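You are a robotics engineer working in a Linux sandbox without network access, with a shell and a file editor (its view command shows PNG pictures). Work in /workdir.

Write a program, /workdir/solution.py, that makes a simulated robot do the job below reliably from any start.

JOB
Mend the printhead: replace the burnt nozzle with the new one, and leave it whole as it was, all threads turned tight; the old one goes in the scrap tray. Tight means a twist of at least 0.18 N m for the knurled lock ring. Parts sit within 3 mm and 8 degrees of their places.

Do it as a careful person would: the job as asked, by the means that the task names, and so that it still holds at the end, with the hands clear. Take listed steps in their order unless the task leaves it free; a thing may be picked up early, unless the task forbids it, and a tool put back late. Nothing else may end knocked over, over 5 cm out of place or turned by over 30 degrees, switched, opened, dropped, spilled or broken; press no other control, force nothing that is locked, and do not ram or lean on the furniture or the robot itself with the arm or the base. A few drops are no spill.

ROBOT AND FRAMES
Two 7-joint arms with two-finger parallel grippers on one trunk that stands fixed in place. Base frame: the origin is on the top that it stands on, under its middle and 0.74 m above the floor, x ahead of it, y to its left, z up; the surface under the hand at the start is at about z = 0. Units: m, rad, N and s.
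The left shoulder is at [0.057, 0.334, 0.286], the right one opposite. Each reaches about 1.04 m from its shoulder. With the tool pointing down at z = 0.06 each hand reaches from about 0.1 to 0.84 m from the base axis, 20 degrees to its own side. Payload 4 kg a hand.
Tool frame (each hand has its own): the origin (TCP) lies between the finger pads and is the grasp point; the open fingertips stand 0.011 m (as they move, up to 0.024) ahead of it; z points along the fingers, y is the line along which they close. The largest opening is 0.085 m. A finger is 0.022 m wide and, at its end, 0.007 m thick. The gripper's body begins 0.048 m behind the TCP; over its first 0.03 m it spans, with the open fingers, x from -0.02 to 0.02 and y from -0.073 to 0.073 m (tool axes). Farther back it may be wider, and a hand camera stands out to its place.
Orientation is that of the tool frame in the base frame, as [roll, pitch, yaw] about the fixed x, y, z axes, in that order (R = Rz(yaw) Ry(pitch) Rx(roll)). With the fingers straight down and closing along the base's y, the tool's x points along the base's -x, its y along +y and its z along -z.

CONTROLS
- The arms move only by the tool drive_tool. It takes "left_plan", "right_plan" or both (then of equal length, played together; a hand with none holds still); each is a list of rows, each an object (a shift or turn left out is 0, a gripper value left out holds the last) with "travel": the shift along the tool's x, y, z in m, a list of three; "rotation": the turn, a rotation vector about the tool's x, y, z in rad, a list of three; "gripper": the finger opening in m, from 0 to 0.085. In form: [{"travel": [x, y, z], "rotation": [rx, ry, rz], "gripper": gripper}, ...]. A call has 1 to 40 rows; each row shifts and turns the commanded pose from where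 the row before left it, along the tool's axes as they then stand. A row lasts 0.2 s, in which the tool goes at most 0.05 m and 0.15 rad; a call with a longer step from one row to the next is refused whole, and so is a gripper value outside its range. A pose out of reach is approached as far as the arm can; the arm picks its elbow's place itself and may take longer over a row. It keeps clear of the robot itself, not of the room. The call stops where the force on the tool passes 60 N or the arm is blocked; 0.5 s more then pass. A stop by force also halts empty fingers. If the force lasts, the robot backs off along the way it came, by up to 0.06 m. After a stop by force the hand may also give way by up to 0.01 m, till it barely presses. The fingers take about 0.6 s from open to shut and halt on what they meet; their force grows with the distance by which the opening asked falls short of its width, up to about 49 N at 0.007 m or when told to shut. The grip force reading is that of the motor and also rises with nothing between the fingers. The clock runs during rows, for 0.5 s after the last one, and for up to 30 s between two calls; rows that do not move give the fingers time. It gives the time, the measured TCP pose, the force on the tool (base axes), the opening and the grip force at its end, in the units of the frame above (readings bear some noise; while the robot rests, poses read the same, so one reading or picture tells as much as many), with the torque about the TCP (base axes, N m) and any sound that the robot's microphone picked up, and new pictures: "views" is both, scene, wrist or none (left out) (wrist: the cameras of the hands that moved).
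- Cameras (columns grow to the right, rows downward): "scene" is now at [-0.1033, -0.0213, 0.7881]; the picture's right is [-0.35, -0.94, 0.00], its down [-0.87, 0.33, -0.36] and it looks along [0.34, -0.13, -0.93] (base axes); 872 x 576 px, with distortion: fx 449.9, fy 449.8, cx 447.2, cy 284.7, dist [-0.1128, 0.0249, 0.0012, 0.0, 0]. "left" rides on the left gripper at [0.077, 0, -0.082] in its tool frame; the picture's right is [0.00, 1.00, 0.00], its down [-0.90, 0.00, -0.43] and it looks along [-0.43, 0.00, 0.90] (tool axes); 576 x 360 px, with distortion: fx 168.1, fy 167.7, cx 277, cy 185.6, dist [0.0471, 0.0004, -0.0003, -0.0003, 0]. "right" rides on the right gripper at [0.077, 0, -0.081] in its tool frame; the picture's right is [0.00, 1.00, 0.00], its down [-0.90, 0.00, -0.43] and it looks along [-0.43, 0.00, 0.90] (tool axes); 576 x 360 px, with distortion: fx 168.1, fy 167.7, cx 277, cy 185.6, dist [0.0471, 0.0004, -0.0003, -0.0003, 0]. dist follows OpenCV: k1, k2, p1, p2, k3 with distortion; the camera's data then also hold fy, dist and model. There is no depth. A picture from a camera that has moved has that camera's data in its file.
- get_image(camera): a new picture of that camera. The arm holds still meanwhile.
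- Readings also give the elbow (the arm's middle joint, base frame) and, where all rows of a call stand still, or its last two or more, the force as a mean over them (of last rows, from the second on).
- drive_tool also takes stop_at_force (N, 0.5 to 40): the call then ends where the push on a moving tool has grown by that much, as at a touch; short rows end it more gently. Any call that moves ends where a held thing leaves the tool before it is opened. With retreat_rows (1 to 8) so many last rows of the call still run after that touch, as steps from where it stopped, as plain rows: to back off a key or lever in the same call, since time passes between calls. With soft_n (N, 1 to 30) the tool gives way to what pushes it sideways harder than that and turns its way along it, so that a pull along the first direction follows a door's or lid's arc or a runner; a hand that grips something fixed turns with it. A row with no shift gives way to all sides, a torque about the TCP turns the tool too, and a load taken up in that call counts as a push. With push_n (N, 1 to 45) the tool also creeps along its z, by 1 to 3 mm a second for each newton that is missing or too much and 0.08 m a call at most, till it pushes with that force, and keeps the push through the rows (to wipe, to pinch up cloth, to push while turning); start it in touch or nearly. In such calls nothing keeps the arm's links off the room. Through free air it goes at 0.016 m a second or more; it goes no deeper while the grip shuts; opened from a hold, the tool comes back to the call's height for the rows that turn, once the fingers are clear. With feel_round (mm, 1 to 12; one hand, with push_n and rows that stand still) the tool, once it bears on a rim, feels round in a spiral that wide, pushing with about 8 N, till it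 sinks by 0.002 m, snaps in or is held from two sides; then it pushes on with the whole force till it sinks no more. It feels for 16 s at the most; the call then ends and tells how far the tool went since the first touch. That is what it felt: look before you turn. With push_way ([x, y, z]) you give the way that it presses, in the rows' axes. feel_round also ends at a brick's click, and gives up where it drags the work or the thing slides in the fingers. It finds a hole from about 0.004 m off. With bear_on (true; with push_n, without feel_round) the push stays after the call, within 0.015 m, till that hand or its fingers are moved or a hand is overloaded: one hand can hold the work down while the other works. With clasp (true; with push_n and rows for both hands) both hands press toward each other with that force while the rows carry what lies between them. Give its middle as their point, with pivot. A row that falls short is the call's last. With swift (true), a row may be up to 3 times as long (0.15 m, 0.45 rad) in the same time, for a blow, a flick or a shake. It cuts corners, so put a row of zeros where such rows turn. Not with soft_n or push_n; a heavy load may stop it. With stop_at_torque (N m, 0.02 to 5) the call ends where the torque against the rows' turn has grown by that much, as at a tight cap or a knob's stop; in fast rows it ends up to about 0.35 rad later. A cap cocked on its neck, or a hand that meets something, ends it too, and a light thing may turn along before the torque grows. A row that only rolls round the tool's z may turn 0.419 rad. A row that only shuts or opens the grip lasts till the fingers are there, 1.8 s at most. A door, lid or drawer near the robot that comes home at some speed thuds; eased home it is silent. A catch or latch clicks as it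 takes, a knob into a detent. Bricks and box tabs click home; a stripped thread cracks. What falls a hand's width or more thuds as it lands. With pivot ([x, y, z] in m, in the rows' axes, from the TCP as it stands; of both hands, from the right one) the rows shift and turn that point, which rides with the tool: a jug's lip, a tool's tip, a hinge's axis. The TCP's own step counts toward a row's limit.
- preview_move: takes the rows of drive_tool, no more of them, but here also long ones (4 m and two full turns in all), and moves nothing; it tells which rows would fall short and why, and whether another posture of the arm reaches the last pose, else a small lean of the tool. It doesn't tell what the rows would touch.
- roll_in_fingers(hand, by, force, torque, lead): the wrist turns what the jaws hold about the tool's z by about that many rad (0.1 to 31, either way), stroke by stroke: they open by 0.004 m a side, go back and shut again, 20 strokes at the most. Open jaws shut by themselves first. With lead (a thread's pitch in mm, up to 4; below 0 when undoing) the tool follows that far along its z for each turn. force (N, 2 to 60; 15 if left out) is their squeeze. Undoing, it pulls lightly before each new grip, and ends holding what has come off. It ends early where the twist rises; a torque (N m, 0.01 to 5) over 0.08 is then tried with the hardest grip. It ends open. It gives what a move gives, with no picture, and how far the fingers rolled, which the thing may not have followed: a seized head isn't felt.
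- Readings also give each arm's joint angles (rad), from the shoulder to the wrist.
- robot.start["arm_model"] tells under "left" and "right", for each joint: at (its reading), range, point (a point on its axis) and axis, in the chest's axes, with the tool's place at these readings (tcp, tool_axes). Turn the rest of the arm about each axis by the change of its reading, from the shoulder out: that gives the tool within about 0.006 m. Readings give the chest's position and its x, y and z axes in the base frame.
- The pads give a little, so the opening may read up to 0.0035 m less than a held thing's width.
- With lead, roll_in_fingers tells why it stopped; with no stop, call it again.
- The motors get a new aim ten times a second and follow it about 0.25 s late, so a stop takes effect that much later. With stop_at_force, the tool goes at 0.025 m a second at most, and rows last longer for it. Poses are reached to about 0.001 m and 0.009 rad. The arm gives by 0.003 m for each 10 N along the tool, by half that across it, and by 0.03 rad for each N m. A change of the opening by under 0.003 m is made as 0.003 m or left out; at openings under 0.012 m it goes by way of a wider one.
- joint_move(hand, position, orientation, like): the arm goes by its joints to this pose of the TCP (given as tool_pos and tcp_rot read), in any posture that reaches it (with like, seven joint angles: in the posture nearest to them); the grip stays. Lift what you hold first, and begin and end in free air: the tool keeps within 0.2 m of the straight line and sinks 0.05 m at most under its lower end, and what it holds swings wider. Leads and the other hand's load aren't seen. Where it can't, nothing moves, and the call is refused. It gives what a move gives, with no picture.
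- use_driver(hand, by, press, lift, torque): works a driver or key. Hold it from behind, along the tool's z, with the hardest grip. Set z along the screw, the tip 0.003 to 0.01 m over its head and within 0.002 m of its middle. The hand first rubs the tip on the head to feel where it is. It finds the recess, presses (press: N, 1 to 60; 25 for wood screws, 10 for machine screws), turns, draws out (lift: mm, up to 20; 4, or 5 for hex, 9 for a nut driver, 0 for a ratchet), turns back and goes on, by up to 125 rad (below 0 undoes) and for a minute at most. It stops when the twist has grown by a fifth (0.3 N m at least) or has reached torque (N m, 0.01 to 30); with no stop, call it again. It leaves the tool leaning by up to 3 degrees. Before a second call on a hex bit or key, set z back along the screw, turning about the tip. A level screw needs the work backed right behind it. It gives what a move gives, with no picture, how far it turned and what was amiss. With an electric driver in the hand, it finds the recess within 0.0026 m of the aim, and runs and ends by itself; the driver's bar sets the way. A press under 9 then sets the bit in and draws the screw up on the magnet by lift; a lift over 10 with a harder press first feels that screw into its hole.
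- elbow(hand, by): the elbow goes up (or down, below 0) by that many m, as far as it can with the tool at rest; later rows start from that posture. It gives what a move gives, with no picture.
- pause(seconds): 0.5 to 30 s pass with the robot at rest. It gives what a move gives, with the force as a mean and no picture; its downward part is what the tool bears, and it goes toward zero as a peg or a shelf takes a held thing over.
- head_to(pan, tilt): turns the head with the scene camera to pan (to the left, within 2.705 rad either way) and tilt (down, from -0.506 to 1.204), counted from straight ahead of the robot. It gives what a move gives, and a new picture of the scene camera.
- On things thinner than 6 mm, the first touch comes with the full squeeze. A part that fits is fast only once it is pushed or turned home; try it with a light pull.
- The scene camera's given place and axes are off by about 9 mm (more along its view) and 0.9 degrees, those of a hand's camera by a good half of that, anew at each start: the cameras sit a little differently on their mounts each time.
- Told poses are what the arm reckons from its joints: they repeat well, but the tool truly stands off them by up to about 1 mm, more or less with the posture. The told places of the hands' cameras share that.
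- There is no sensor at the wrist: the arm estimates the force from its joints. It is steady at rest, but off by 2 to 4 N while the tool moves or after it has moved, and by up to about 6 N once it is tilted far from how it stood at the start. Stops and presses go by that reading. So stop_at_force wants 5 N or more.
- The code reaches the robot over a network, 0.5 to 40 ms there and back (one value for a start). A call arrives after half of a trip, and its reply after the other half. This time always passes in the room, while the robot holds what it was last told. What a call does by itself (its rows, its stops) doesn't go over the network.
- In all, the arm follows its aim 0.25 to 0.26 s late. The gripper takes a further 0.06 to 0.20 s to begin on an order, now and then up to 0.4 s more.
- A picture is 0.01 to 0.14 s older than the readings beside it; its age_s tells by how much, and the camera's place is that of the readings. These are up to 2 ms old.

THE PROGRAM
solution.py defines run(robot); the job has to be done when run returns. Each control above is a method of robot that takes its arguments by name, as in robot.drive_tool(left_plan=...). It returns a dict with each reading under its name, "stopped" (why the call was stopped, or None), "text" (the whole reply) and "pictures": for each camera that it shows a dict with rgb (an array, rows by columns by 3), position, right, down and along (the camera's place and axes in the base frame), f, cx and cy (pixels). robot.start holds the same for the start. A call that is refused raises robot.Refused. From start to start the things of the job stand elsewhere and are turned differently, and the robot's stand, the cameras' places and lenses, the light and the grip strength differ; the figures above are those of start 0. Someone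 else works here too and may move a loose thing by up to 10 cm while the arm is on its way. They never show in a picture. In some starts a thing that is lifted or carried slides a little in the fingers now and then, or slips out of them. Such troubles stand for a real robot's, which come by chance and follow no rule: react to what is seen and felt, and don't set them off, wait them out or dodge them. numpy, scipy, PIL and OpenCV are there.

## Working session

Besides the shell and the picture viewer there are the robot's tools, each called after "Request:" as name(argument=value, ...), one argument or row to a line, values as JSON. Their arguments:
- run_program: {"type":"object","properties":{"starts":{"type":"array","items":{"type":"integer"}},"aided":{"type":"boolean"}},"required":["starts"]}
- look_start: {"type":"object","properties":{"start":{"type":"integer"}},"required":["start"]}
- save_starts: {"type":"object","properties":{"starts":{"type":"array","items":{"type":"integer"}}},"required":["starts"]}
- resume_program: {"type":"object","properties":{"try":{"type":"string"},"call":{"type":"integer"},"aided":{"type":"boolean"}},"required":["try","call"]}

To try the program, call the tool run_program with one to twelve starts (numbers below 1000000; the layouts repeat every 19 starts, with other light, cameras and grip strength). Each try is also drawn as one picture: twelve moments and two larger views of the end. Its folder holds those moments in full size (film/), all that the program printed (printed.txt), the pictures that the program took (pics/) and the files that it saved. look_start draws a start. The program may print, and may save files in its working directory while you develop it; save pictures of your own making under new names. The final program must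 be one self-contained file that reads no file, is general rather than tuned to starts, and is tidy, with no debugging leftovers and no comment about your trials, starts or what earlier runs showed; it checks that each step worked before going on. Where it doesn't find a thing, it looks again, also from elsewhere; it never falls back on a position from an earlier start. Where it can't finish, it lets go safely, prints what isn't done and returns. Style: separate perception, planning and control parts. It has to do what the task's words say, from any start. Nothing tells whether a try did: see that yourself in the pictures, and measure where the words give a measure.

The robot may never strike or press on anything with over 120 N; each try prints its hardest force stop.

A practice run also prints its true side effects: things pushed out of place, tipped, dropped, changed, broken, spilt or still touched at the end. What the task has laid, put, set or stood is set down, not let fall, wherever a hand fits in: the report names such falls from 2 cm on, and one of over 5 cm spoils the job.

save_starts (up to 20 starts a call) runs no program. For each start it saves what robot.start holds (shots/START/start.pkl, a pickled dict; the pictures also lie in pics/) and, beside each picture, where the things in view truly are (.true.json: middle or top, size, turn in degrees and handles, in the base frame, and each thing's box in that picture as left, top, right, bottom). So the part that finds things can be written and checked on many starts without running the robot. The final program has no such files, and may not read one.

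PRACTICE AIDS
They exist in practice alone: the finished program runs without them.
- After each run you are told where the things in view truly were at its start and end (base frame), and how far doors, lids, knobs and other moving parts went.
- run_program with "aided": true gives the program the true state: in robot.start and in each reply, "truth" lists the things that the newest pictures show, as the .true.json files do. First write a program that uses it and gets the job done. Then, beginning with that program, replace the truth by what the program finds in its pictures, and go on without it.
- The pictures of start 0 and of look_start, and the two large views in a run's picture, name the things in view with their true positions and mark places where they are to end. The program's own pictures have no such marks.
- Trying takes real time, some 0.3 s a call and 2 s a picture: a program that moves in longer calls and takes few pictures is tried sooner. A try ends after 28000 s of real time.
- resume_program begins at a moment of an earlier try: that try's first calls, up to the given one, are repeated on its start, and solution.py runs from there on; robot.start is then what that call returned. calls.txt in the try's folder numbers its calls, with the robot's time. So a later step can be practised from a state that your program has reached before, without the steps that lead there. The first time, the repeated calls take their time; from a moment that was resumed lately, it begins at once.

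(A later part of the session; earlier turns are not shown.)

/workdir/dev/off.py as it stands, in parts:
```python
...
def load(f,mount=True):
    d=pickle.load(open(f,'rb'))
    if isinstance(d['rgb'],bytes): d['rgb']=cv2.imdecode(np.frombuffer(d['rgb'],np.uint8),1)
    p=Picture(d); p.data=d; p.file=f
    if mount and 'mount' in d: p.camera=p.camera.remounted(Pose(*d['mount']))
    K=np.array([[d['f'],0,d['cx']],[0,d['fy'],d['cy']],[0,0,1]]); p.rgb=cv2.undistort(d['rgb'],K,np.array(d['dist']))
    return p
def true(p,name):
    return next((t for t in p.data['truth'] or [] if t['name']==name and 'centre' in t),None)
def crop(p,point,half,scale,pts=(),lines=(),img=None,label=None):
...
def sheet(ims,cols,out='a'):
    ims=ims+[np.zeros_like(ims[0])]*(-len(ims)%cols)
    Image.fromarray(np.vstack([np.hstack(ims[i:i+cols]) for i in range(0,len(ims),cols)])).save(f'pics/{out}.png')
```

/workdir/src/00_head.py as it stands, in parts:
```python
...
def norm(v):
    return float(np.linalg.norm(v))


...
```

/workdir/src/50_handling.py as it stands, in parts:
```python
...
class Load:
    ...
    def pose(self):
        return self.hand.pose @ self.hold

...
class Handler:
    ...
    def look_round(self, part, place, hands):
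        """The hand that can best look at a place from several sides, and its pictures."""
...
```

Request:
run_program(
  starts=[37,56,22,21,32,35,38,39,42,43,46,49],
  aided=true,
)

```text
start 37: the program ran to its end; ended at 715 s after 278 calls; force stops 0; side effects: none; picture: runs/022_start37/film.png
truly, at the start (base frame, m): new nozzle middle [0.158, 0.343, 0.023], turned 46.0 degrees; knurled lock ring middle [0.29, 0.065, 0.094], turned -90.0 degrees; fan duct middle [0.29, 0.065, 0.087], turned -90.0 degrees; burnt nozzle middle [0.29, 0.065, 0.097], turned -90.0 degrees; scrap tray top [0.29, -0.175, 0.004], turned -90.0 degrees; printhead leaflet middle [0.486, 0.157, 0.133], turned -99.0 degrees; nozzle holder middle [0.27, 0.255, 0.014], turned -90.0 degrees; scrap tray middle [0.29, -0.175, 0.013], turned -90.0 degrees
truly, at the end (base frame, m): new nozzle middle [0.29, 0.065, 0.097], turned -162.0 degrees; knurled lock ring middle [0.29, 0.065, 0.094], turned -148.0 degrees; fan duct middle [0.29, 0.065, 0.087], turned -89.0 degrees; burnt nozzle middle [0.279, -0.179, 0.012], turned 114.0 degrees; scrap tray top [0.29, -0.175, 0.004], turned -90.0 degrees; printhead leaflet middle [0.486, 0.157, 0.133], turned -99.0 degrees; nozzle holder middle [0.27, 0.255, 0.014], turned -90.0 degrees; scrap tray middle [0.29, -0.175, 0.013], turned -90.0 degrees
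Trouble: the right hand did not get there: stopped in row 7 (right hand): the held thing left the tool; the commanded pose is now the measured one.
Trouble: the right hand did not get there: stopped in row 4 (right hand): the held thing left the tool; the commanded pose is now the measured one.
Trouble: the right hand did not get there: stopped in row 6 (right hand): the held thing left the tool; the commanded pose is now the measured one.
Done.

start 56: the program ran to its end; ended at 557 s after 203 calls; force stops 0; side effects: none; picture: runs/022_start56/film.png
truly, at the start (base frame, m): new nozzle middle [0.158, 0.343, 0.023], turned 46.0 degrees; knurled lock ring middle [0.29, 0.065, 0.094], turned -90.0 degrees; fan duct middle [0.29, 0.065, 0.087], turned -90.0 degrees; burnt nozzle middle [0.29, 0.065, 0.097], turned -90.0 degrees; scrap tray top [0.29, -0.175, 0.004], turned -90.0 degrees; printhead leaflet middle [0.486, 0.157, 0.133], turned -99.0 degrees; scrap tray middle [0.29, -0.175, 0.013], turned -90.0 degrees; nozzle holder middle [0.27, 0.255, 0.014], turned -90.0 degrees
truly, at the end (base frame, m): new nozzle middle [0.29, 0.065, 0.097], turned 106.0 degrees; knurled lock ring middle [0.29, 0.065, 0.094], turned -147.0 degrees; fan duct middle [0.29, 0.065, 0.087], turned -89.0 degrees; burnt nozzle middle [0.301, -0.171, 0.012], turned 14.0 degrees; scrap tray top [0.29, -0.175, 0.004], turned -90.0 degrees; printhead leaflet middle [0.486, 0.157, 0.133], turned -99.0 degrees; nozzle holder middle [0.27, 0.255, 0.014], turned -90.0 degrees; scrap tray middle [0.29, -0.175, 0.013], turned -90.0 degrees
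Done.

start 22: the program ran to its end; ended at 542 s after 202 calls; force stops 0; side effects: none; picture: runs/022_start22/film.png
truly, at the start (base frame, m): new nozzle middle [0.124, 0.27, 0.023], turned -169.0 degrees; knurled lock ring middle [0.29, 0.115, 0.094], turned -90.0 degrees; fan duct middle [0.29, 0.115, 0.087], turned -90.0 degrees; burnt nozzle middle [0.29, 0.115, 0.097], turned -90.0 degrees; scrap tray top [0.29, -0.125, 0.004], turned -90.0 degrees; printhead leaflet middle [0.495, 0.192, 0.133], turned -97.0 degrees; scrap tray middle [0.29, -0.125, 0.013], turned -90.0 degrees; nozzle holder middle [0.27, 0.305, 0.014], turned -90.0 degrees
truly, at the end (base frame, m): new nozzle middle [0.29, 0.115, 0.097], turned -80.0 degrees; knurled lock ring middle [0.29, 0.115, 0.094], turned -145.0 degrees; fan duct middle [0.29, 0.115, 0.087], turned -90.0 degrees; burnt nozzle middle [0.281, -0.127, 0.012], turned -150.0 degrees; scrap tray top [0.29, -0.125, 0.004], turned -90.0 degrees; printhead leaflet middle [0.495, 0.192, 0.133], turned -97.0 degrees; nozzle holder middle [0.27, 0.305, 0.014], turned -90.0 degrees; scrap tray middle [0.29, -0.125, 0.013], turned -90.0 degrees
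Done.

start 21: the program ran to its end; ended at 564 s after 211 calls; force stops 0; side effects: none; picture: runs/022_start21/film.png
truly, at the start (base frame, m): new nozzle middle [0.141, 0.274, 0.029], turned -74.0 degrees; knurled lock ring middle [0.29, 0.065, 0.094], turned -90.0 degrees; fan duct middle [0.29, 0.065, 0.087], turned -90.0 degrees; burnt nozzle middle [0.29, 0.065, 0.097], turned -90.0 degrees; scrap tray top [0.29, -0.175, 0.004], turned -90.0 degrees; printhead leaflet middle [0.478, 0.139, 0.133], turned -98.0 degrees; scrap tray middle [0.29, -0.175, 0.013], turned -90.0 degrees; nozzle holder middle [0.165, 0.244, 0.014], turned -108.0 degrees
truly, at the end (base frame, m): new nozzle middle [0.29, 0.065, 0.097], turned 1.0 degrees; knurled lock ring middle [0.29, 0.065, 0.094], turned -147.0 degrees; fan duct middle [0.29, 0.065, 0.087], turned -90.0 degrees; burnt nozzle middle [0.297, -0.177, 0.012], turned -78.0 degrees; scrap tray top [0.29, -0.175, 0.004], turned -90.0 degrees; printhead leaflet middle [0.478, 0.139, 0.133], turned -98.0 degrees; scrap tray middle [0.29, -0.175, 0.013], turned -90.0 degrees; nozzle holder middle [0.165, 0.244, 0.014], turned -109.0 degrees
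Done.

start 32: the program ran to its end; ended at 663 s after 235 calls; force stops 0; side effects: none; picture: runs/022_start32/film.png
truly, at the start (base frame, m): new nozzle middle [0.28, -0.005, 0.008], turned 122.0 degrees; fan duct middle [0.29, 0.115, 0.087], turned -90.0 degrees; burnt nozzle middle [0.29, 0.115, 0.097], turned -90.0 degrees; scrap tray top [0.29, -0.125, 0.004], turned -90.0 degrees; scrap tray middle [0.29, -0.125, 0.013], turned -90.0 degrees; printhead leaflet middle [0.545, 0.154, 0.133], turned -77.0 degrees; nozzle holder middle [0.27, 0.305, 0.014], turned -90.0 degrees
truly, at the end (base frame, m): new nozzle middle [0.29, 0.115, 0.097], turned -36.0 degrees; knurled lock ring middle [0.29, 0.115, 0.094], turned -147.0 degrees; fan duct middle [0.29, 0.115, 0.087], turned -90.0 degrees; burnt nozzle middle [0.284, -0.123, 0.012], turned 77.0 degrees; scrap tray top [0.29, -0.125, 0.004], turned -90.0 degrees; nozzle holder middle [0.27, 0.305, 0.014], turned -90.0 degrees; printhead leaflet middle [0.545, 0.154, 0.133], turned -77.0 degrees; scrap tray middle [0.29, -0.125, 0.013], turned -90.0 degrees
Trouble: the new nozzle isn't where it should be.
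Trouble: there is no clear way for the left hand.
Trouble: there is no clear way for the left hand.
Done.

start 35: the program ran to its end; ended at 557 s after 207 calls; force stops 0; side effects: none; picture: runs/022_start35/film.png
truly, at the start (base frame, m): new nozzle middle [0.214, 0.116, 0.031], turned 39.0 degrees; knurled lock ring middle [0.34, -0.035, 0.094], turned -90.0 degrees; fan duct middle [0.34, -0.035, 0.087], turned -90.0 degrees; burnt nozzle middle [0.34, -0.035, 0.097], turned -90.0 degrees; scrap tray top [0.34, -0.275, 0.004], turned -90.0 degrees; printhead leaflet middle [0.583, -0.037, 0.133], turned -107.0 degrees; scrap tray middle [0.34, -0.275, 0.013], turned -90.0 degrees; nozzle holder middle [0.225, 0.082, 0.014], turned -65.0 degrees
truly, at the end (base frame, m): new nozzle middle [0.34, -0.035, 0.097], turned 10.0 degrees; knurled lock ring middle [0.34, -0.035, 0.094], turned -121.0 degrees; fan duct middle [0.34, -0.035, 0.087], turned -91.0 degrees; burnt nozzle middle [0.349, -0.268, 0.012], turned -146.0 degrees; scrap tray top [0.34, -0.276, 0.004], turned -90.0 degrees; scrap tray middle [0.34, -0.276, 0.013], turned -90.0 degrees
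Done.

start 38: the program ran to its end; ended at 537 s after 203 calls; force stops 0; side effects: none; picture: runs/022_start38/film.png
truly, at the start (base frame, m): new nozzle middle [0.158, 0.051, 0.023], turned -156.0 degrees; knurled lock ring middle [0.29, 0.065, 0.094], turned -90.0 degrees; fan duct middle [0.29, 0.065, 0.087], turned -90.0 degrees; burnt nozzle middle [0.29, 0.065, 0.097], turned -90.0 degrees; scrap tray top [0.29, -0.175, 0.004], turned -90.0 degrees; nozzle holder middle [0.27, 0.255, 0.014], turned -90.0 degrees; printhead leaflet middle [0.622, -0.008, 0.133], turned -90.0 degrees; scrap tray middle [0.29, -0.175, 0.013], turned -90.0 degrees
truly, at the end (base frame, m): new nozzle middle [0.29, 0.065, 0.097], turned -171.0 degrees; knurled lock ring middle [0.29, 0.065, 0.094], turned -148.0 degrees; fan duct middle [0.29, 0.065, 0.087], turned -90.0 degrees; burnt nozzle middle [0.3, -0.181, 0.012], turned -60.0 degrees; scrap tray top [0.29, -0.175, 0.004], turned -90.0 degrees; nozzle holder middle [0.27, 0.255, 0.014], turned -90.0 degrees; scrap tray middle [0.29, -0.175, 0.013], turned -90.0 degrees
Done.

start 39: the program ran to its end; ended at 555 s after 205 calls; force stops 0; side effects: none; picture: runs/022_start39/film.png
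truly, at the start (base frame, m): new nozzle middle [0.18, 0.06, 0.023], turned 156.0 degrees; fan duct middle [0.34, 0.115, 0.087], turned -90.0 degrees; burnt nozzle middle [0.34, 0.115, 0.097], turned -90.0 degrees; scrap tray top [0.34, -0.125, 0.004], turned -90.0 degrees; scrap tray middle [0.34, -0.125, 0.013], turned -90.0 degrees; nozzle holder middle [0.32, 0.305, 0.014], turned -90.0 degrees; printhead leaflet middle [0.653, 0.112, 0.133], turned -88.0 degrees
truly, at the end (base frame, m): new nozzle middle [0.34, 0.115, 0.097], turned 141.0 degrees; fan duct middle [0.34, 0.115, 0.087], turned -90.0 degrees; burnt nozzle middle [0.337, -0.125, 0.012], turned 79.0 degrees; scrap tray top [0.34, -0.125, 0.004], turned -90.0 degrees; nozzle holder middle [0.32, 0.305, 0.014], turned -90.0 degrees; scrap tray middle [0.34, -0.125, 0.013], turned -90.0 degrees
Done.

start 42: the program ran to its end; ended at 517 s after 196 calls; force stops 0; side effects: none; picture: runs/022_start42/film.png
truly, at the start (base frame, m): new nozzle middle [0.281, -0.077, 0.023], turned -176.0 degrees; knurled lock ring middle [0.24, 0.065, 0.094], turned -90.0 degrees; fan duct middle [0.24, 0.065, 0.087], turned -90.0 degrees; burnt nozzle middle [0.24, 0.065, 0.097], turned -90.0 degrees; scrap tray top [0.24, -0.175, 0.004], turned -90.0 degrees; printhead leaflet middle [0.489, -0.027, 0.133], turned -82.0 degrees; scrap tray middle [0.24, -0.175, 0.013], turned -90.0 degrees; nozzle holder middle [0.22, 0.255, 0.014], turned -90.0 degrees
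truly, at the end (base frame, m): new nozzle middle [0.24, 0.065, 0.097], turned -159.0 degrees; knurled lock ring middle [0.24, 0.065, 0.094], turned -162.0 degrees; fan duct middle [0.24, 0.065, 0.087], turned -89.0 degrees; burnt nozzle middle [0.248, -0.174, 0.012], turned 8.0 degrees; scrap tray top [0.24, -0.175, 0.004], turned -90.0 degrees; nozzle holder middle [0.22, 0.255, 0.014], turned -90.0 degrees; scrap tray middle [0.24, -0.175, 0.013], turned -90.0 degrees; printhead leaflet middle [0.489, -0.027, 0.133], turned -82.0 degrees
Done.

start 43: the program ran to its end; ended at 627 s after 224 calls; force stops 0; side effects: none; picture: runs/022_start43/film.png
truly, at the start (base frame, m): new nozzle middle [0.115, 0.053, 0.023], turned 105.0 degrees; fan duct middle [0.29, -0.085, 0.087], turned -90.0 degrees; burnt nozzle middle [0.29, -0.085, 0.097], turned -90.0 degrees; scrap tray top [0.29, -0.325, 0.004], turned -90.0 degrees; printhead leaflet middle [0.511, -0.163, 0.133], turned -87.0 degrees; scrap tray middle [0.29, -0.325, 0.013], turned -90.0 degrees; nozzle holder middle [0.27, 0.105, 0.014], turned -90.0 degrees
truly, at the end (base frame, m): new nozzle middle [0.29, -0.085, 0.097], turned 73.0 degrees; knurled lock ring middle [0.29, -0.085, 0.094], turned 174.0 degrees; fan duct middle [0.29, -0.085, 0.087], turned -91.0 degrees; burnt nozzle middle [0.292, -0.317, 0.012], turned -12.0 degrees; scrap tray top [0.29, -0.326, 0.004], turned -90.0 degrees; scrap tray middle [0.29, -0.326, 0.013], turned -90.0 degrees; printhead leaflet middle [0.511, -0.163, 0.133], turned -87.0 degrees; nozzle holder middle [0.27, 0.105, 0.014], turned -90.0 degrees
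Trouble: the left hand did not get there: stopped in row 20 (left hand): the held thing left the tool; the commanded pose is now the measured one.
Done.

start 46: the program ran to its end; ended at 1357 s after 627 calls; force stops 0; side effects: none; picture: runs/022_start46/film.png
truly, at the start (base frame, m): new nozzle middle [0.124, -0.028, 0.023], turned -147.0 degrees; knurled lock ring middle [0.29, -0.035, 0.094], turned -90.0 degrees; fan duct middle [0.29, -0.035, 0.087], turned -90.0 degrees; burnt nozzle middle [0.29, -0.035, 0.097], turned -90.0 degrees; scrap tray top [0.29, -0.275, 0.004], turned -90.0 degrees; printhead leaflet middle [0.555, 0.033, 0.133], turned -87.0 degrees; scrap tray middle [0.29, -0.275, 0.013], turned -90.0 degrees; nozzle holder middle [0.27, 0.155, 0.014], turned -90.0 degrees
truly, at the end (base frame, m): new nozzle middle [0.29, -0.035, 0.097], turned -156.0 degrees; knurled lock ring middle [0.29, -0.035, 0.094], turned 19.0 degrees; fan duct middle [0.29, -0.035, 0.087], turned -90.0 degrees; burnt nozzle middle [0.293, -0.283, 0.012], turned -12.0 degrees; scrap tray top [0.29, -0.275, 0.004], turned -90.0 degrees; scrap tray middle [0.29, -0.275, 0.013], turned -90.0 degrees; nozzle holder middle [0.27, 0.155, 0.014], turned -90.0 degrees
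Trouble: the left camera doesn't show the printhead.
Trouble: the lock ring isn't where it should be.
Trouble: the lock ring isn't where it should be.
Trouble: the lock ring can't be brought to lie well.
Trouble: the lock ring isn't where it should be.
Trouble: the lock ring isn't where it should be.
Trouble: the lock ring isn't where it should be.
Done.

start 49: the program ran to its end; ended at 1182 s after 525 calls; force stops 0; side effects: none; picture: runs/022_start49/film.png
truly, at the start (base frame, m): new nozzle middle [0.075, 0.063, 0.023], turned -150.0 degrees; fan duct middle [0.19, -0.085, 0.087], turned -90.0 degrees; burnt nozzle middle [0.19, -0.085, 0.097], turned -90.0 degrees; scrap tray top [0.19, -0.325, 0.004], turned -90.0 degrees; printhead leaflet middle [0.482, -0.082, 0.133], turned -92.0 degrees
truly, at the end (base frame, m): new nozzle middle [0.19, -0.085, 0.097], turned -165.0 degrees; knurled lock ring middle [0.19, -0.085, 0.094], turned -73.0 degrees; fan duct middle [0.19, -0.085, 0.087], turned -91.0 degrees; burnt nozzle middle [0.192, -0.32, 0.012], turned -63.0 degrees; scrap tray top [0.19, -0.326, 0.004], turned -90.0 degrees; scrap tray middle [0.19, -0.326, 0.013], turned -90.0 degrees; printhead leaflet middle [0.482, -0.082, 0.133], turned -92.0 degrees
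Trouble: the left hand did not get there: stopped in row 14 (left hand): the held thing left the tool; the commanded pose is now the measured one.
Trouble: the lock ring isn't where it should be.
Trouble: the lock ring isn't where it should be.
Done.
```

```bash
cd /workdir; P='^(STEP screw|STEP uns|TROUBLE|NOPATH|LOCATED lock|GRASP lock|   pose lock|   check lock|      end)' W=150 dev/S 022 46 49 | awk '/^      end/{printf "%s ",$2; next} {print}' | cut -c1-190
```

```text
== runs/022_start46
TROUBLE the left camera doesn't show the printhead
STEP unscrew the lock ring
STEP screw the lock ring tight
   pose lock ring free [0.3687 0.1033 0.0076] 25.6 0.89 rest [0.3683 0.1036 0.0065] 0.865
1.16 0.96 0.88 LOCATED lock ring 0.3687 0.1033 0.0076 tilt 25.6 head -73 | true [0.368, 0.104, 0.007] 0 -117.0 age 0 err [ 0.7 -0.7  0.6]
GRASP lock ring [('left', 1.02), ('right', 1.04)] (array([-2.,  0., 27.]), 15)
   check lock ring 0.6 [-9.   0.6  7.7]
TROUBLE the lock ring isn't where it should be
   pose lock ring free [0.3681 0.1041 0.0071] 22.9 0.891 rest [0.3682 0.1037 0.0065] 0.869
0.9 1.01 1.18 LOCATED lock ring 0.3681 0.1041 0.0071 tilt 22.9 head 125 | true [0.368, 0.104, 0.007] 0 -117.0 age 0 err [0.1 0.1 0.1]
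GRASP lock ring [('left', 1.18), ('right', 1.07)] (array([-5., -3., 27.]), 15)
   check lock ring 0.87 [1.3 0.1 0.1]
   pose lock ring free [0.3883 0.0852 0.0076] 22.7 0.888 rest [0.3885 0.0848 0.0065] 0.867
0.9 1.05 1.18 LOCATED lock ring 0.3883 0.0852 0.0076 tilt 22.7 head 113 | true [0.388, 0.085, 0.007] 0 -120.0 age 0 err [0.3 0.2 0.6]
GRASP lock ring [('left', 1.08), ('right', 1.05)] (array([-2.,  1., 27.]), 15)
   check lock ring 0.64 [-6.3 -0.   4.7]
TROUBLE the lock ring isn't where it should be
   pose lock ring free [0.3881 0.0853 0.0074] 23.4 0.889 rest [0.3883 0.0849 0.0065] 0.867
0.9 1.04 1.18 LOCATED lock ring 0.3881 0.0853 0.0074 tilt 23.4 head 115 | true [0.388, 0.085, 0.007] 0 -120.0 age 0 err [0.1 0.3 0.4]
GRASP lock ring [('left', 1.11), ('right', 1.15)] (array([-4., -1., 27.]), 15)
   check lock ring 0.89 [ 0.9 -0.5  0.1]
   pose lock ring free [0.3889 0.0848 0.0075] 22.9 0.887 rest [0.389  0.0844 0.0065] 0.866
0.9 1.01 1.19 LOCATED lock ring 0.3889 0.0848 0.0075 tilt 22.9 head 118 | true [0.388, 0.085, 0.007] 0 -105.0 age 0 err [ 0.9 -0.2  0.5]
GRASP lock ring [('left', 1.1), ('right', 1.14)] (array([-4., -1., 27.]), 15)
   check lock ring 0.88 [ 1.1 -0.4  0.1]
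   pose lock ring free [0.3878 0.084  0.0072] 22.5 0.891 rest [0.388  0.0836 0.0065] 0.868
0.9 1.03 1.18 LOCATED lock ring 0.3878 0.0840 0.0072 tilt 22.5 head 115 | true [0.388, 0.084, 0.007] 0 -85.0 age 0 err [-0.2 -0.   0.2]
GRASP lock ring [('left', 1.11), ('right', 1.15)] (array([-4., -1., 27.]), 15)
   check lock ring 0.88 [ 1.  -0.3  0.1]
   pose lock ring free [0.3887 0.0865 0.0074] 22.8 0.888 rest [0.3888 0.0861 0.0065] 0.869
0.9 1.01 1.18 LOCATED lock ring 0.3887 0.0865 0.0074 tilt 22.8 head 120 | true [0.388, 0.087, 0.007] 0 -67.0 age 0 err [ 0.7 -0.5  0.4]
GRASP lock ring [('left', 1.1), ('right', 1.11)] (array([-4., -1., 27.]), 15)
   check lock ring 0.87 [ 0.9 -0.4  0.1]
   pose lock ring free [0.385  0.0828 0.0078] 32.9 0.872 rest [0.3852 0.0829 0.0065] 0.857
1.06 0.9 0.92 LOCATED lock ring 0.3850 0.0828 0.0078 tilt 32.9 head -149 | true [0.384, 0.083, 0.007] 0 -29.0 age 0 err [ 1.  -0.2  0.8]
GRASP lock ring [('left', 1.19), ('right', 1.2)] (array([-4.,  0., 27.]), 15)
   check lock ring 0.87 [0.2 0.4 0.1]
   pose lock ring free [0.3822 0.0855 0.0073] 21.7 0.891 rest [0.3822 0.0852 0.0065] 0.868
0.89 1.05 1.18 LOCATED lock ring 0.3822 0.0855 0.0073 tilt 21.7 head 113 | true [0.381, 0.086, 0.007] 0 -86.0 age 0 err [ 1.2 -0.5  0.3]
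GRASP lock ring [('left', 1.05), ('right', 1.14)] (array([-4.,  0., 27.]), 15)
   check lock ring 0.9 [0.6 0.8 0.1]
   pose lock ring free [0.3852 0.0858 0.0076] 22.5 0.89 rest [0.3853 0.0854 0.0065] 0.868
0.89 1.02 1.16 LOCATED lock ring 0.3852 0.0858 0.0076 tilt 22.5 head 116 | true [0.385, 0.086, 0.007] 0 -47.0 age 0 err [ 0.2 -0.2  0.6]
GRASP lock ring [('left', 1.1), ('right', 1.14)] (array([-4., -1., 27.]), 15)
   check lock ring 0.89 [ 0.7 -0.2  0.1]
   pose lock ring free [0.3871 0.0861 0.0075] 22.9 0.89 rest [0.3872 0.0857 0.0065] 0.867
0.89 0.99 1.17 LOCATED lock ring 0.3871 0.0861 0.0075 tilt 22.9 head 122 | true [0.387, 0.086, 0.007] 0 -25.0 age 0 err [0.1 0.1 0.5]
GRASP lock ring [('left', 1.1), ('right', 1.11)] (array([-4., -1., 27.]), 15)
   check lock ring 0.88 [ 1.1 -0.5  0.1]
   pose lock ring free [0.3874 0.0856 0.0071] 22.4 0.887 rest [0.3875 0.0852 0.0065] 0.866
0.9 0.98 1.17 LOCATED lock ring 0.3874 0.0856 0.0071 tilt 22.4 head 116 | true [0.387, 0.086, 0.007] 0 -13.0 age 0 err [ 0.4 -0.4  0.1]
TROUBLE the lock ring can't be brought to lie well
   pose lock ring free [0.3877 0.0854 0.0074] 22.4 0.882 rest [0.3873 0.0855 0.0065] 0.865
1.33 0.95 0.89 LOCATED lock ring 0.3877 0.0854 0.0074 tilt 22.4 head 4 | true [0.387, 0.086, 0.007] 0 -13.0 age 0 err [ 0.7 -0.6  0.4]
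GRASP lock ring [('left', 1.15), ('right', 1.09)] (array([-4.,  0., 27.]), 15)
   check lock ring 0.84 [ 4.1 -0.2 -0.5]
TROUBLE the lock ring isn't where it should be
   pose lock ring free [0.387  0.0854 0.0076] 24.6 0.892 rest [0.3875 0.0854 0.0065] 0.869
0.92 0.91 1.09 LOCATED lock ring 0.3870 0.0854 0.0076 tilt 24.6 head -169 | true [0.387, 0.086, 0.007] 0 -13.0 age 0 err [ 0.  -0.6  0.6]
GRASP lock ring [('left', 1.01), ('right', 1.03)] (array([-2.,  0., 27.]), 15)
   check lock ring 0.67 [-8.6 -0.6  7. ]
TROUBLE the lock ring isn't where it should be
   pose lock ring free [0.387  0.0853 0.0074] 23.5 0.892 rest [0.3875 0.0854 0.0065] 0.871
0.96 0.91 1.08 LOCATED lock ring 0.3870 0.0853 0.0074 tilt 23.5 head -178 | true [0.387, 0.086, 0.007] 0 -13.0 age 0 err [ 0.  -0.7  0.4]
GRASP lock ring [('left', 1.31), ('right', 1.18)] (array([-4.,  1., 27.]), 15)
   check lock ring 0.81 [ 1.9  0.1 -0.2]
   pose lock ring free [0.3903 0.084  0.0075] 25.0 0.89 rest [0.3908 0.084  0.0065] 0.87
1.08 0.92 0.92 LOCATED lock ring 0.3903 0.0840 0.0075 tilt 25.0 head -170 | true [0.39, 0.084, 0.007] 0 91.0 age 0 err [0.3 0.  0.5]
GRASP lock ring [('left', 1.31), ('right', 1.19)] (array([-2.,  0., 27.]), 15)
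   check lock ring 0.69 [-8.7 -0.4  7.3]
TROUBLE the lock ring isn't where it should be
   pose lock ring free [0.3902 0.0838 0.0072] 24.0 0.889 rest [0.3907 0.0839 0.0065] 0.87
0.94 0.92 1.09 LOCATED lock ring 0.3902 0.0838 0.0072 tilt 24.0 head -176 | true [0.39, 0.084, 0.007] 0 91.0 age 0 err [ 0.2 -0.2  0.2]
GRASP lock ring [('left', 1.31), ('right', 1.19)] (array([-4.,  1., 27.]), 15)
   check lock ring 0.81 [ 1.9  0.1 -0.3]
   pose lock ring free [0.3896 0.0835 0.0074] 24.1 0.889 rest [0.3901 0.0836 0.0065] 0.868
1.08 0.92 0.96 LOCATED lock ring 0.3896 0.0835 0.0074 tilt 24.1 head 180 | true [0.389, 0.084, 0.007] 0 -165.0 age 0 err [ 0.6 -0.5  0.4]
GRASP lock ring [('left', 1.19), ('right', 1.18)] (array([-5.,  3., 27.]), 15)
   check lock ring 0.89 [ 1.2 -0.5  0.2]
   pose lock ring free [0.3882 0.0835 0.0072] 23.0 0.89 rest [0.3886 0.0835 0.0065] 0.869
0.95 0.92 1.08 LOCATED lock ring 0.3882 0.0835 0.0072 tilt 23.0 head -177 | true [0.388, 0.084, 0.007] 0 179.0 age 0 err [ 0.2 -0.5  0.2]
GRASP lock ring [('left', 1.31), ('right', 1.19)] (array([-4.,  1., 27.]), 15)
   check lock ring 0.81 [ 2.   0.2 -0.2]
   pose lock ring free [0.3894 0.0843 0.0074] 23.4 0.89 rest [0.3899 0.0843 0.0065] 0.868
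1.08 0.92 0.95 LOCATED lock ring 0.3894 0.0843 0.0074 tilt 23.4 head -176 | true [0.389, 0.085, 0.007] 0 -76.0 age 0 err [ 0.4 -0.7  0.4]
GRASP lock ring [('left', 1.31), ('right', 1.18)] (array([-4.,  1., 27.]), 15)
   check lock ring 0.81 [ 2.1  0.3 -0.2]
   pose lock ring free [0.388  0.0815 0.0075] 23.3 0.893 rest [0.3884 0.0814 0.0065] 0.87
1.09 0.92 0.94 LOCATED lock ring 0.3880 0.0815 0.0075 tilt 23.3 head -173 | true [0.388, 0.082, 0.007] 0 19.0 age 0 err [-0.  -0.5  0.5]
GRASP lock ring [('left', 1.35), ('right', 1.18)] (array([-2.,  0., 27.]), 15)
   pose lock ring free [0.3865 0.0818 0.0073] 1.1 0.938 rest [0.3865 0.0819 0.0065] 0.932
1.01 1.02 0.99 LOCATED lock ring 0.3865 0.0819 0.0065 tilt 0.0 head 0 | true [0.388, 0.082, 0.007] 0 19.0 age 0 err [-1.5 -0.1 -0.5]
GRASP lock ring [('left', 0.62), ('right', 0.63)] (array([ 0.,  0., 25.]), 0)
   check lock ring 0.93 [-0.  -0.3 -0. ]
   check lock ring 0.83 [-1.7 -0.1  0. ]
   check lock ring 0.81 [ 2.   0.1 -0. ]
== runs/022_start49
STEP unscrew the lock ring
TROUBLE the left hand did not get there: stopped in row 14 (left hand): the held thing left the tool; the commanded pose is now the measured one
   pose lock ring free [0.2536 0.1016 0.0068] 4.5 0.93 rest [0.2536 0.1017 0.0065] 0.928
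0.75 0.93 0.82    pose lock ring free [0.2538 0.1024 0.0067] 1.3 0.899 rest [0.2538 0.1024 0.0065] 0.897
0.79 0.79 0.65 LOCATED lock ring 0.2538 0.1024 0.0065 tilt 180.0 head 0 | true [0.254, 0.101, 0.007] 180 88.0 age 0 err [-0.2  1.4 -0.5]
STEP screw the lock ring tight
   pose lock ring free [0.2547 0.1021 0.0068] 18.8 0.884 rest [0.2547 0.1018 0.0065] 0.873
0.95 0.91 0.96 LOCATED lock ring 0.2547 0.1021 0.0068 tilt 18.8 head 96 | true [0.254, 0.101, 0.007] 180 88.0 age 0 err [ 0.7  1.1 -0.2]
GRASP lock ring [('left', 1.16), ('right', 1.05)] (array([-2.,  0., 27.]), 15)
   check lock ring 0.73 [-3.5 -0.1  2.4]
TROUBLE the lock ring isn't where it should be
   pose lock ring free [0.2544 0.1014 0.0071] 20.7 0.887 rest [0.2544 0.1018 0.0065] 0.871
0.84 0.8 0.98 LOCATED lock ring 0.2544 0.1014 0.0071 tilt 20.7 head -93 | true [0.254, 0.101, 0.007] 180 88.0 age 0 err [0.4 0.4 0.1]
GRASP lock ring [('left', 1.07), ('right', 1.03)] (array([-4.,  0., 27.]), 15)
   check lock ring 0.89 [0.5 0.2 0. ]
   pose lock ring free [0.3101 0.056  0.0066] 17.3 0.895 rest [0.3101 0.0558 0.0065] 0.887
0.9 0.88 0.94 LOCATED lock ring 0.3101 0.0560 0.0066 tilt 17.3 head 94 | true [0.309, 0.055, 0.011] 164 62.0 age 12 err [ 1.1  1.  -4.4]
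GRASP lock ring [('left', 1.05), ('right', 1.05)] (array([-2.,  0., 27.]), 15)
   check lock ring 0.75 [-2.5  0.2  1.6]
   pose lock ring free [0.3099 0.0545 0.007 ] 18.8 0.895 rest [0.31   0.0549 0.0065] 0.883
0.88 0.7 0.98 LOCATED lock ring 0.3099 0.0545 0.0070 tilt 161.2 head 93 | true [0.309, 0.054, 0.007] 180 27.0 age 0 err [0.9 0.5 0. ]
GRASP lock ring [('left', 1.74), ('right', 1.5)] (array([  8.,   0., -15.]), 150)
   check lock ring 0.89 [ 0.5  0.2 -0.1]
0.87 0.78    pose lock ring free [0.2984 0.0576 0.0139] 88.9 0.899 rest [0.2984 0.0577 0.015 ] 0.889
LOCATED lock ring 0.2984 0.0577 0.0150 tilt 90.0 head -70 | true [0.297, 0.057, 0.015] 90 -161.0 age 0 err [1.4 0.7 0. ]
GRASP lock ring [('left', inf), ('right', 2.0)] (array([-13.,   0.,  23.]), 60)
   check lock ring 0.68 [ 1.7  0.6 -1. ]
   pose lock ring free [0.3111 0.0578 0.0066] 17.4 0.899 rest [0.3111 0.0575 0.0065] 0.891
0.91 1.26 0.98 LOCATED lock ring 0.3111 0.0578 0.0066 tilt 17.4 head 90 | true [0.311, 0.057, 0.007] 0 -104.0 age 0 err [ 0.1  0.8 -0.4]
GRASP lock ring [('left', 1.04), ('right', 1.05)] (array([-2.,  0., 27.]), 15)
   check lock ring 0.75 [-2.2  0.2  1.4]
   pose lock ring free [0.3116 0.0573 0.0069] 19.5 0.899 rest [0.3117 0.0571 0.0065] 0.888
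0.96 1.27 0.89 LOCATED lock ring 0.3116 0.0573 0.0069 tilt 19.5 head 85 | true [0.311, 0.056, 0.007] 0 -135.0 age 0 err [ 0.6  1.3 -0.1]
GRASP lock ring [('left', 1.03), ('right', 1.04)] (array([-2.,  0., 27.]), 15)
   check lock ring 0.72 [-3.1 -0.1  2.2]
TROUBLE the lock ring isn't where it should be
   pose lock ring free [0.3116 0.0568 0.0072] 20.7 0.9 rest [0.3117 0.0572 0.0065] 0.884
0.88 0.99 1.13 LOCATED lock ring 0.3116 0.0568 0.0072 tilt 20.7 head -91 | true [0.311, 0.056, 0.007] 0 -135.0 age 0 err [0.6 0.8 0.2]
GRASP lock ring [('left', 1.14), ('right', 1.05)] (array([-4.,  0., 27.]), 15)
   check lock ring 0.9 [0.2 0.3 0. ]
   pose lock ring free [0.3071 0.0535 0.007 ] 19.2 0.903 rest [0.3071 0.0538 0.0065] 0.887
0.87 0.99 1.12 LOCATED lock ring 0.3071 0.0535 0.0070 tilt 19.2 head -89 | true [0.306, 0.053, 0.007] 0 -180.0 age 0 err [1.1 0.5 0. ]
GRASP lock ring [('left', 1.14), ('right', 1.05)] (array([-4.,  0., 27.]), 15)
   check lock ring 0.9 [ 0.2 -0.1  0. ]
   pose lock ring free [0.3079 0.0538 0.0071] 19.3 0.904 rest [0.308  0.0542 0.0065] 0.89
0.88 0.98 1.11 LOCATED lock ring 0.3079 0.0538 0.0071 tilt 19.3 head -93 | true [0.307, 0.053, 0.007] 0 134.0 age 0 err [0.9 0.8 0.1]
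GRASP lock ring [('left', 1.1), ('right', 1.04)] (array([-4.,  0., 27.]), 15)
   check lock ring 0.91 [0.7 0.1 0. ]
   pose lock ring free [0.3079 0.0543 0.0066] 17.5 0.903 rest [0.3079 0.0546 0.0065] 0.892
0.92 1.09 1.1 LOCATED lock ring 0.3079 0.0543 0.0066 tilt 17.5 head -94 | true [0.307, 0.054, 0.007] 0 91.0 age 0 err [ 0.9  0.3 -0.4]
GRASP lock ring [('left', 1.11), ('right', 1.04)] (array([-4.,  0., 27.]), 15)
   check lock ring 0.91 [ 0.1 -0.2  0. ]
   pose lock ring free [0.3094 0.0544 0.0068] 20.1 0.905 rest [0.3095 0.0548 0.0065] 0.889
0.88 0.98 1.12 LOCATED lock ring 0.3094 0.0544 0.0068 tilt 20.1 head -92 | true [0.309, 0.054, 0.007] 0 51.0 age 0 err [ 0.4  0.4 -0.2]
GRASP lock ring [('left', 1.15), ('right', 1.06)] (array([-4.,  0., 27.]), 15)
   check lock ring 0.91 [0.  0.2 0. ]
   pose lock ring free [0.3102 0.0568 0.0071] 20.9 0.903 rest [0.3102 0.0564 0.0065] 0.893
0.98 1.38 0.87 LOCATED lock ring 0.3102 0.0568 0.0071 tilt 20.9 head 69 | true [0.309, 0.056, 0.007] 0 5.0 age 0 err [1.2 0.8 0.1]
GRASP lock ring [('left', 1.1), ('right', 1.15)] (array([-4.,  1., 27.]), 15)
   check lock ring 0.87 [ 3.4  0.5 -0.3]
   pose lock ring free [0.3095 0.0552 0.0069] 19.6 0.906 rest [0.3096 0.0556 0.0065] 0.888
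1.14 0.99 0.88 LOCATED lock ring 0.3095 0.0552 0.0069 tilt 19.6 head -92 | true [0.309, 0.055, 0.007] 0 -31.0 age 0 err [ 0.5  0.2 -0.1]
GRASP lock ring [('left', 1.14), ('right', 1.05)] (array([-4.,  0., 27.]), 15)
   check lock ring 0.91 [0.4 0.2 0. ]
   pose lock ring free [0.309  0.0552 0.0064] 13.0 0.901 rest [0.3089 0.055  0.0065] 0.895
1.03 1.11 1.02 LOCATED lock ring 0.3089 0.0550 0.0065 tilt 0.0 head 0 | true [0.308, 0.054, 0.007] 0 -74.0 age 0 err [ 0.9  1.  -0.5]
GRASP lock ring [('left', 0.65), ('right', 0.61)] (array([ 0.,  0., 25.]), 0)
   check lock ring 0.91 [ 1.8  0.  -0. ]
   check lock ring 0.87 [-1.6 -0.1 -0. ]
   check lock ring 0.82 [ 0.1 -0.2  0. ]
```

```bash
cd /workdir && P='^(TROUBLE|NOPATH|LOCATED new|GRASP new|   pose new|   check new|FELT|LOWERED new)' W=170 dev/S 022 32; grep -B8 "^TROUBLE the left camera" runs/022_start46/log.txt | cut -c1-150
```

```text
== runs/022_start32
   pose new nozzle free [ 0.2715 -0.0118  0.0064] 96.5 0.835 rest [ 0.2712 -0.0118  0.0072] 0.83
   pose new nozzle free [ 0.2717 -0.0118  0.0062] 97.6 0.852 rest [ 0.2715 -0.0118  0.0072] 0.841
LOCATED new nozzle 0.2786 -0.0065 0.0085 tilt 98.0 head -144 | true [0.28, -0.005, 0.008] 98 122.0 age 0 err [-1.4 -1.5  0.5]
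   pose new nozzle free [ 0.2718 -0.0118  0.0063] 98.1 0.851 rest [ 0.2716 -0.0118  0.0072] 0.842
LOCATED new nozzle 0.2788 -0.0066 0.0085 tilt 98.0 head -144 | true [0.28, -0.005, 0.008] 98 122.0 age 0 err [-1.2 -1.6  0.5]
GRASP new nozzle [('left', 2.16), ('right', inf)] (array([-22.,   0.,  36.]), 90)
   pose new nozzle free [ 0.2726 -0.0117  0.0061] 98.4 0.851 rest [ 0.2724 -0.0117  0.0072] 0.836
LOCATED new nozzle 0.2795 -0.0064 0.0085 tilt 98.0 head -143 | true [0.28, -0.005, 0.008] 98 122.0 age 0 err [-0.5 -1.4  0.5]
GRASP new nozzle [('left', 2.16), ('right', inf)] (array([-22.,   0.,  36.]), 90)
   check new nozzle 0.88 [1.  0.3 0.1]
LOWERED new nozzle [-1.4  0.6 18.2]
FELT [0.1 1.7 0.4]
   check new nozzle 0.72 [-0.3  1.4 -9.3]
TROUBLE the new nozzle isn't where it should be
NOPATH left ([0.214, 0.046, 0.107], [1.72, 1.31, 0.0, 1.54, 0.71, 1.83, 0.18]) ([0.292, 0.11, 0.164], [0.76, 0.23, 0.0, 2.12, -0.0, 0.79, 0.42])
NOPATH left ([0.214, 0.046, 0.107], [1.72, 1.31, 0.0, 1.54, 0.71, 1.83, 0.18]) ([0.295, 0.117, 0.164], [0.74, 0.23, 0.0, 2.13, -0.0, 0.79, -1.13])
NOPATH left ([0.214, 0.046, 0.107], [1.72, 1.31, 0.0, 1.54, 0.71, 1.83, 0.18]) ([0.288, 0.12, 0.164], [0.74, 0.21, 0.0, 2.15, 0.0, 0.78, -2.71])
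NOPATH left ([0.214, 0.046, 0.107], [1.72, 1.31, 0.0, 1.54, 0.71, 1.83, 0.18]) ([0.38, 0.39, 0.326], [-0.19, 0.05, 0.0, 1.75, -0.0, 1.34, 0.0])
TROUBLE there is no clear way for the left hand
NOPATH left ([0.184, 0.019, 0.105], [1.77, 1.34, 0.0, 1.42, 0.68, 1.92, 0.24]) ([0.285, 0.115, 0.164], [0.76, 0.22, 0.0, 2.14, 0.0, 0.78, 2.38])
NOPATH left ([0.184, 0.019, 0.105], [1.77, 1.34, 0.0, 1.42, 0.68, 1.92, 0.24]) ([0.295, 0.113, 0.164], [0.75, 0.23, 0.0, 2.12, -0.0, 0.79, -0.35])
NOPATH left ([0.184, 0.019, 0.105], [1.77, 1.34, 0.0, 1.42, 0.68, 1.92, 0.24]) ([0.292, 0.12, 0.164], [0.74, 0.22, 0.0, 2.14, 0.0, 0.78, -1.91])
NOPATH left ([0.184, 0.019, 0.105], [1.77, 1.34, 0.0, 1.42, 0.68, 1.92, 0.24]) ([0.38, 0.39, 0.326], [-0.19, 0.05, 0.0, 1.75, -0.0, 1.34, 0.0])
TROUBLE there is no clear way for the left hand
   pose new nozzle free [0.2907 0.1144 0.1053] 1.2 0.761 rest [0.2907 0.1144 0.0315] 0.0
LOCATED new nozzle 0.2909 0.1145 0.0963 tilt 1.2 head -145 | true [0.29, 0.115, 0.097] 0 -36.0 age 0 err [ 0.9 -0.5 -0.7]
  #4 17.9 drive r n1  p 0.3802 -0.3895 0.3254 r [3.14, 0.003, -0.189] F [0.4, -0.1, 0.3] w 0.0605 g 0.2 q7 -0.007  
   fixture printhead 1 0.92 [ 0.268 -0.027]
   fixture scrap tray 1 0.91 [ 0.273 -0.263]
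   fixture nozzle holder 1 0.94 [0.25 0.16]
   fixture leaflet 1 0.85 [0.444 0.037]
  #6 26.9 drive l n28  p 0.2680 -0.0222 0.2180 r [3.14, -0.002, 1.571] F [1.4, 2.1, 0.3] w 0.0605 g 0.0 q7 -2.644  
  #7 picture left calibrate_camera
   fixture printhead 1 0.59 [ 0.294 -0.031]
TROUBLE the left camera doesn't show the printhead
```

```bash
cd /workdir && cat > dev/t_ring.py <<'E'
exec(open('/workdir/dev/off.py').read())
ims=[]
for run,n in (('022_start46',4),('022_start49',9),('018_start13',8),('020_start9',3)):
    k=0
    for f in sorted(glob.glob(f'runs/{run}/*look_round.pkl')):
        p=load(f); t=true(p,'knurled lock ring')
        if t and t['centre'][2]<0.03 and norm(np.array(t['centre'])-p.camera.pose.p)<0.16 and t['tilt'] in (0,180):
            c=np.array(t['centre']); m=(np.dstack([p.colours['red'],p.colours['wood']*0.4,p.hidden*0.6])*255).astype(np.uint8)
            ims+= [crop(p,c,27,3,label=f"{run[9:]} {t['tilt']}"),crop(p,c,27,3,img=m,label=' ')]; k+=1
            if k==n: break
sheet(ims,8)
E
python3 dev/t_ring.py
```

```text
(no output)
```

View /workdir/pics/a.png

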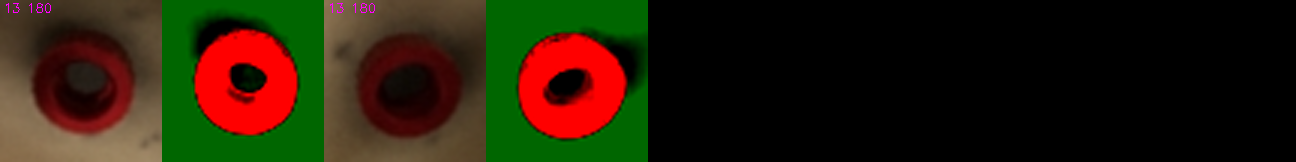

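```bash
cd /workdir && sed -i 's/<0.16 and/<0.2 and/; s/,9),/,12),/' dev/t_ring.py && python3 dev/t_ring.py
```

```text
(no output)
```

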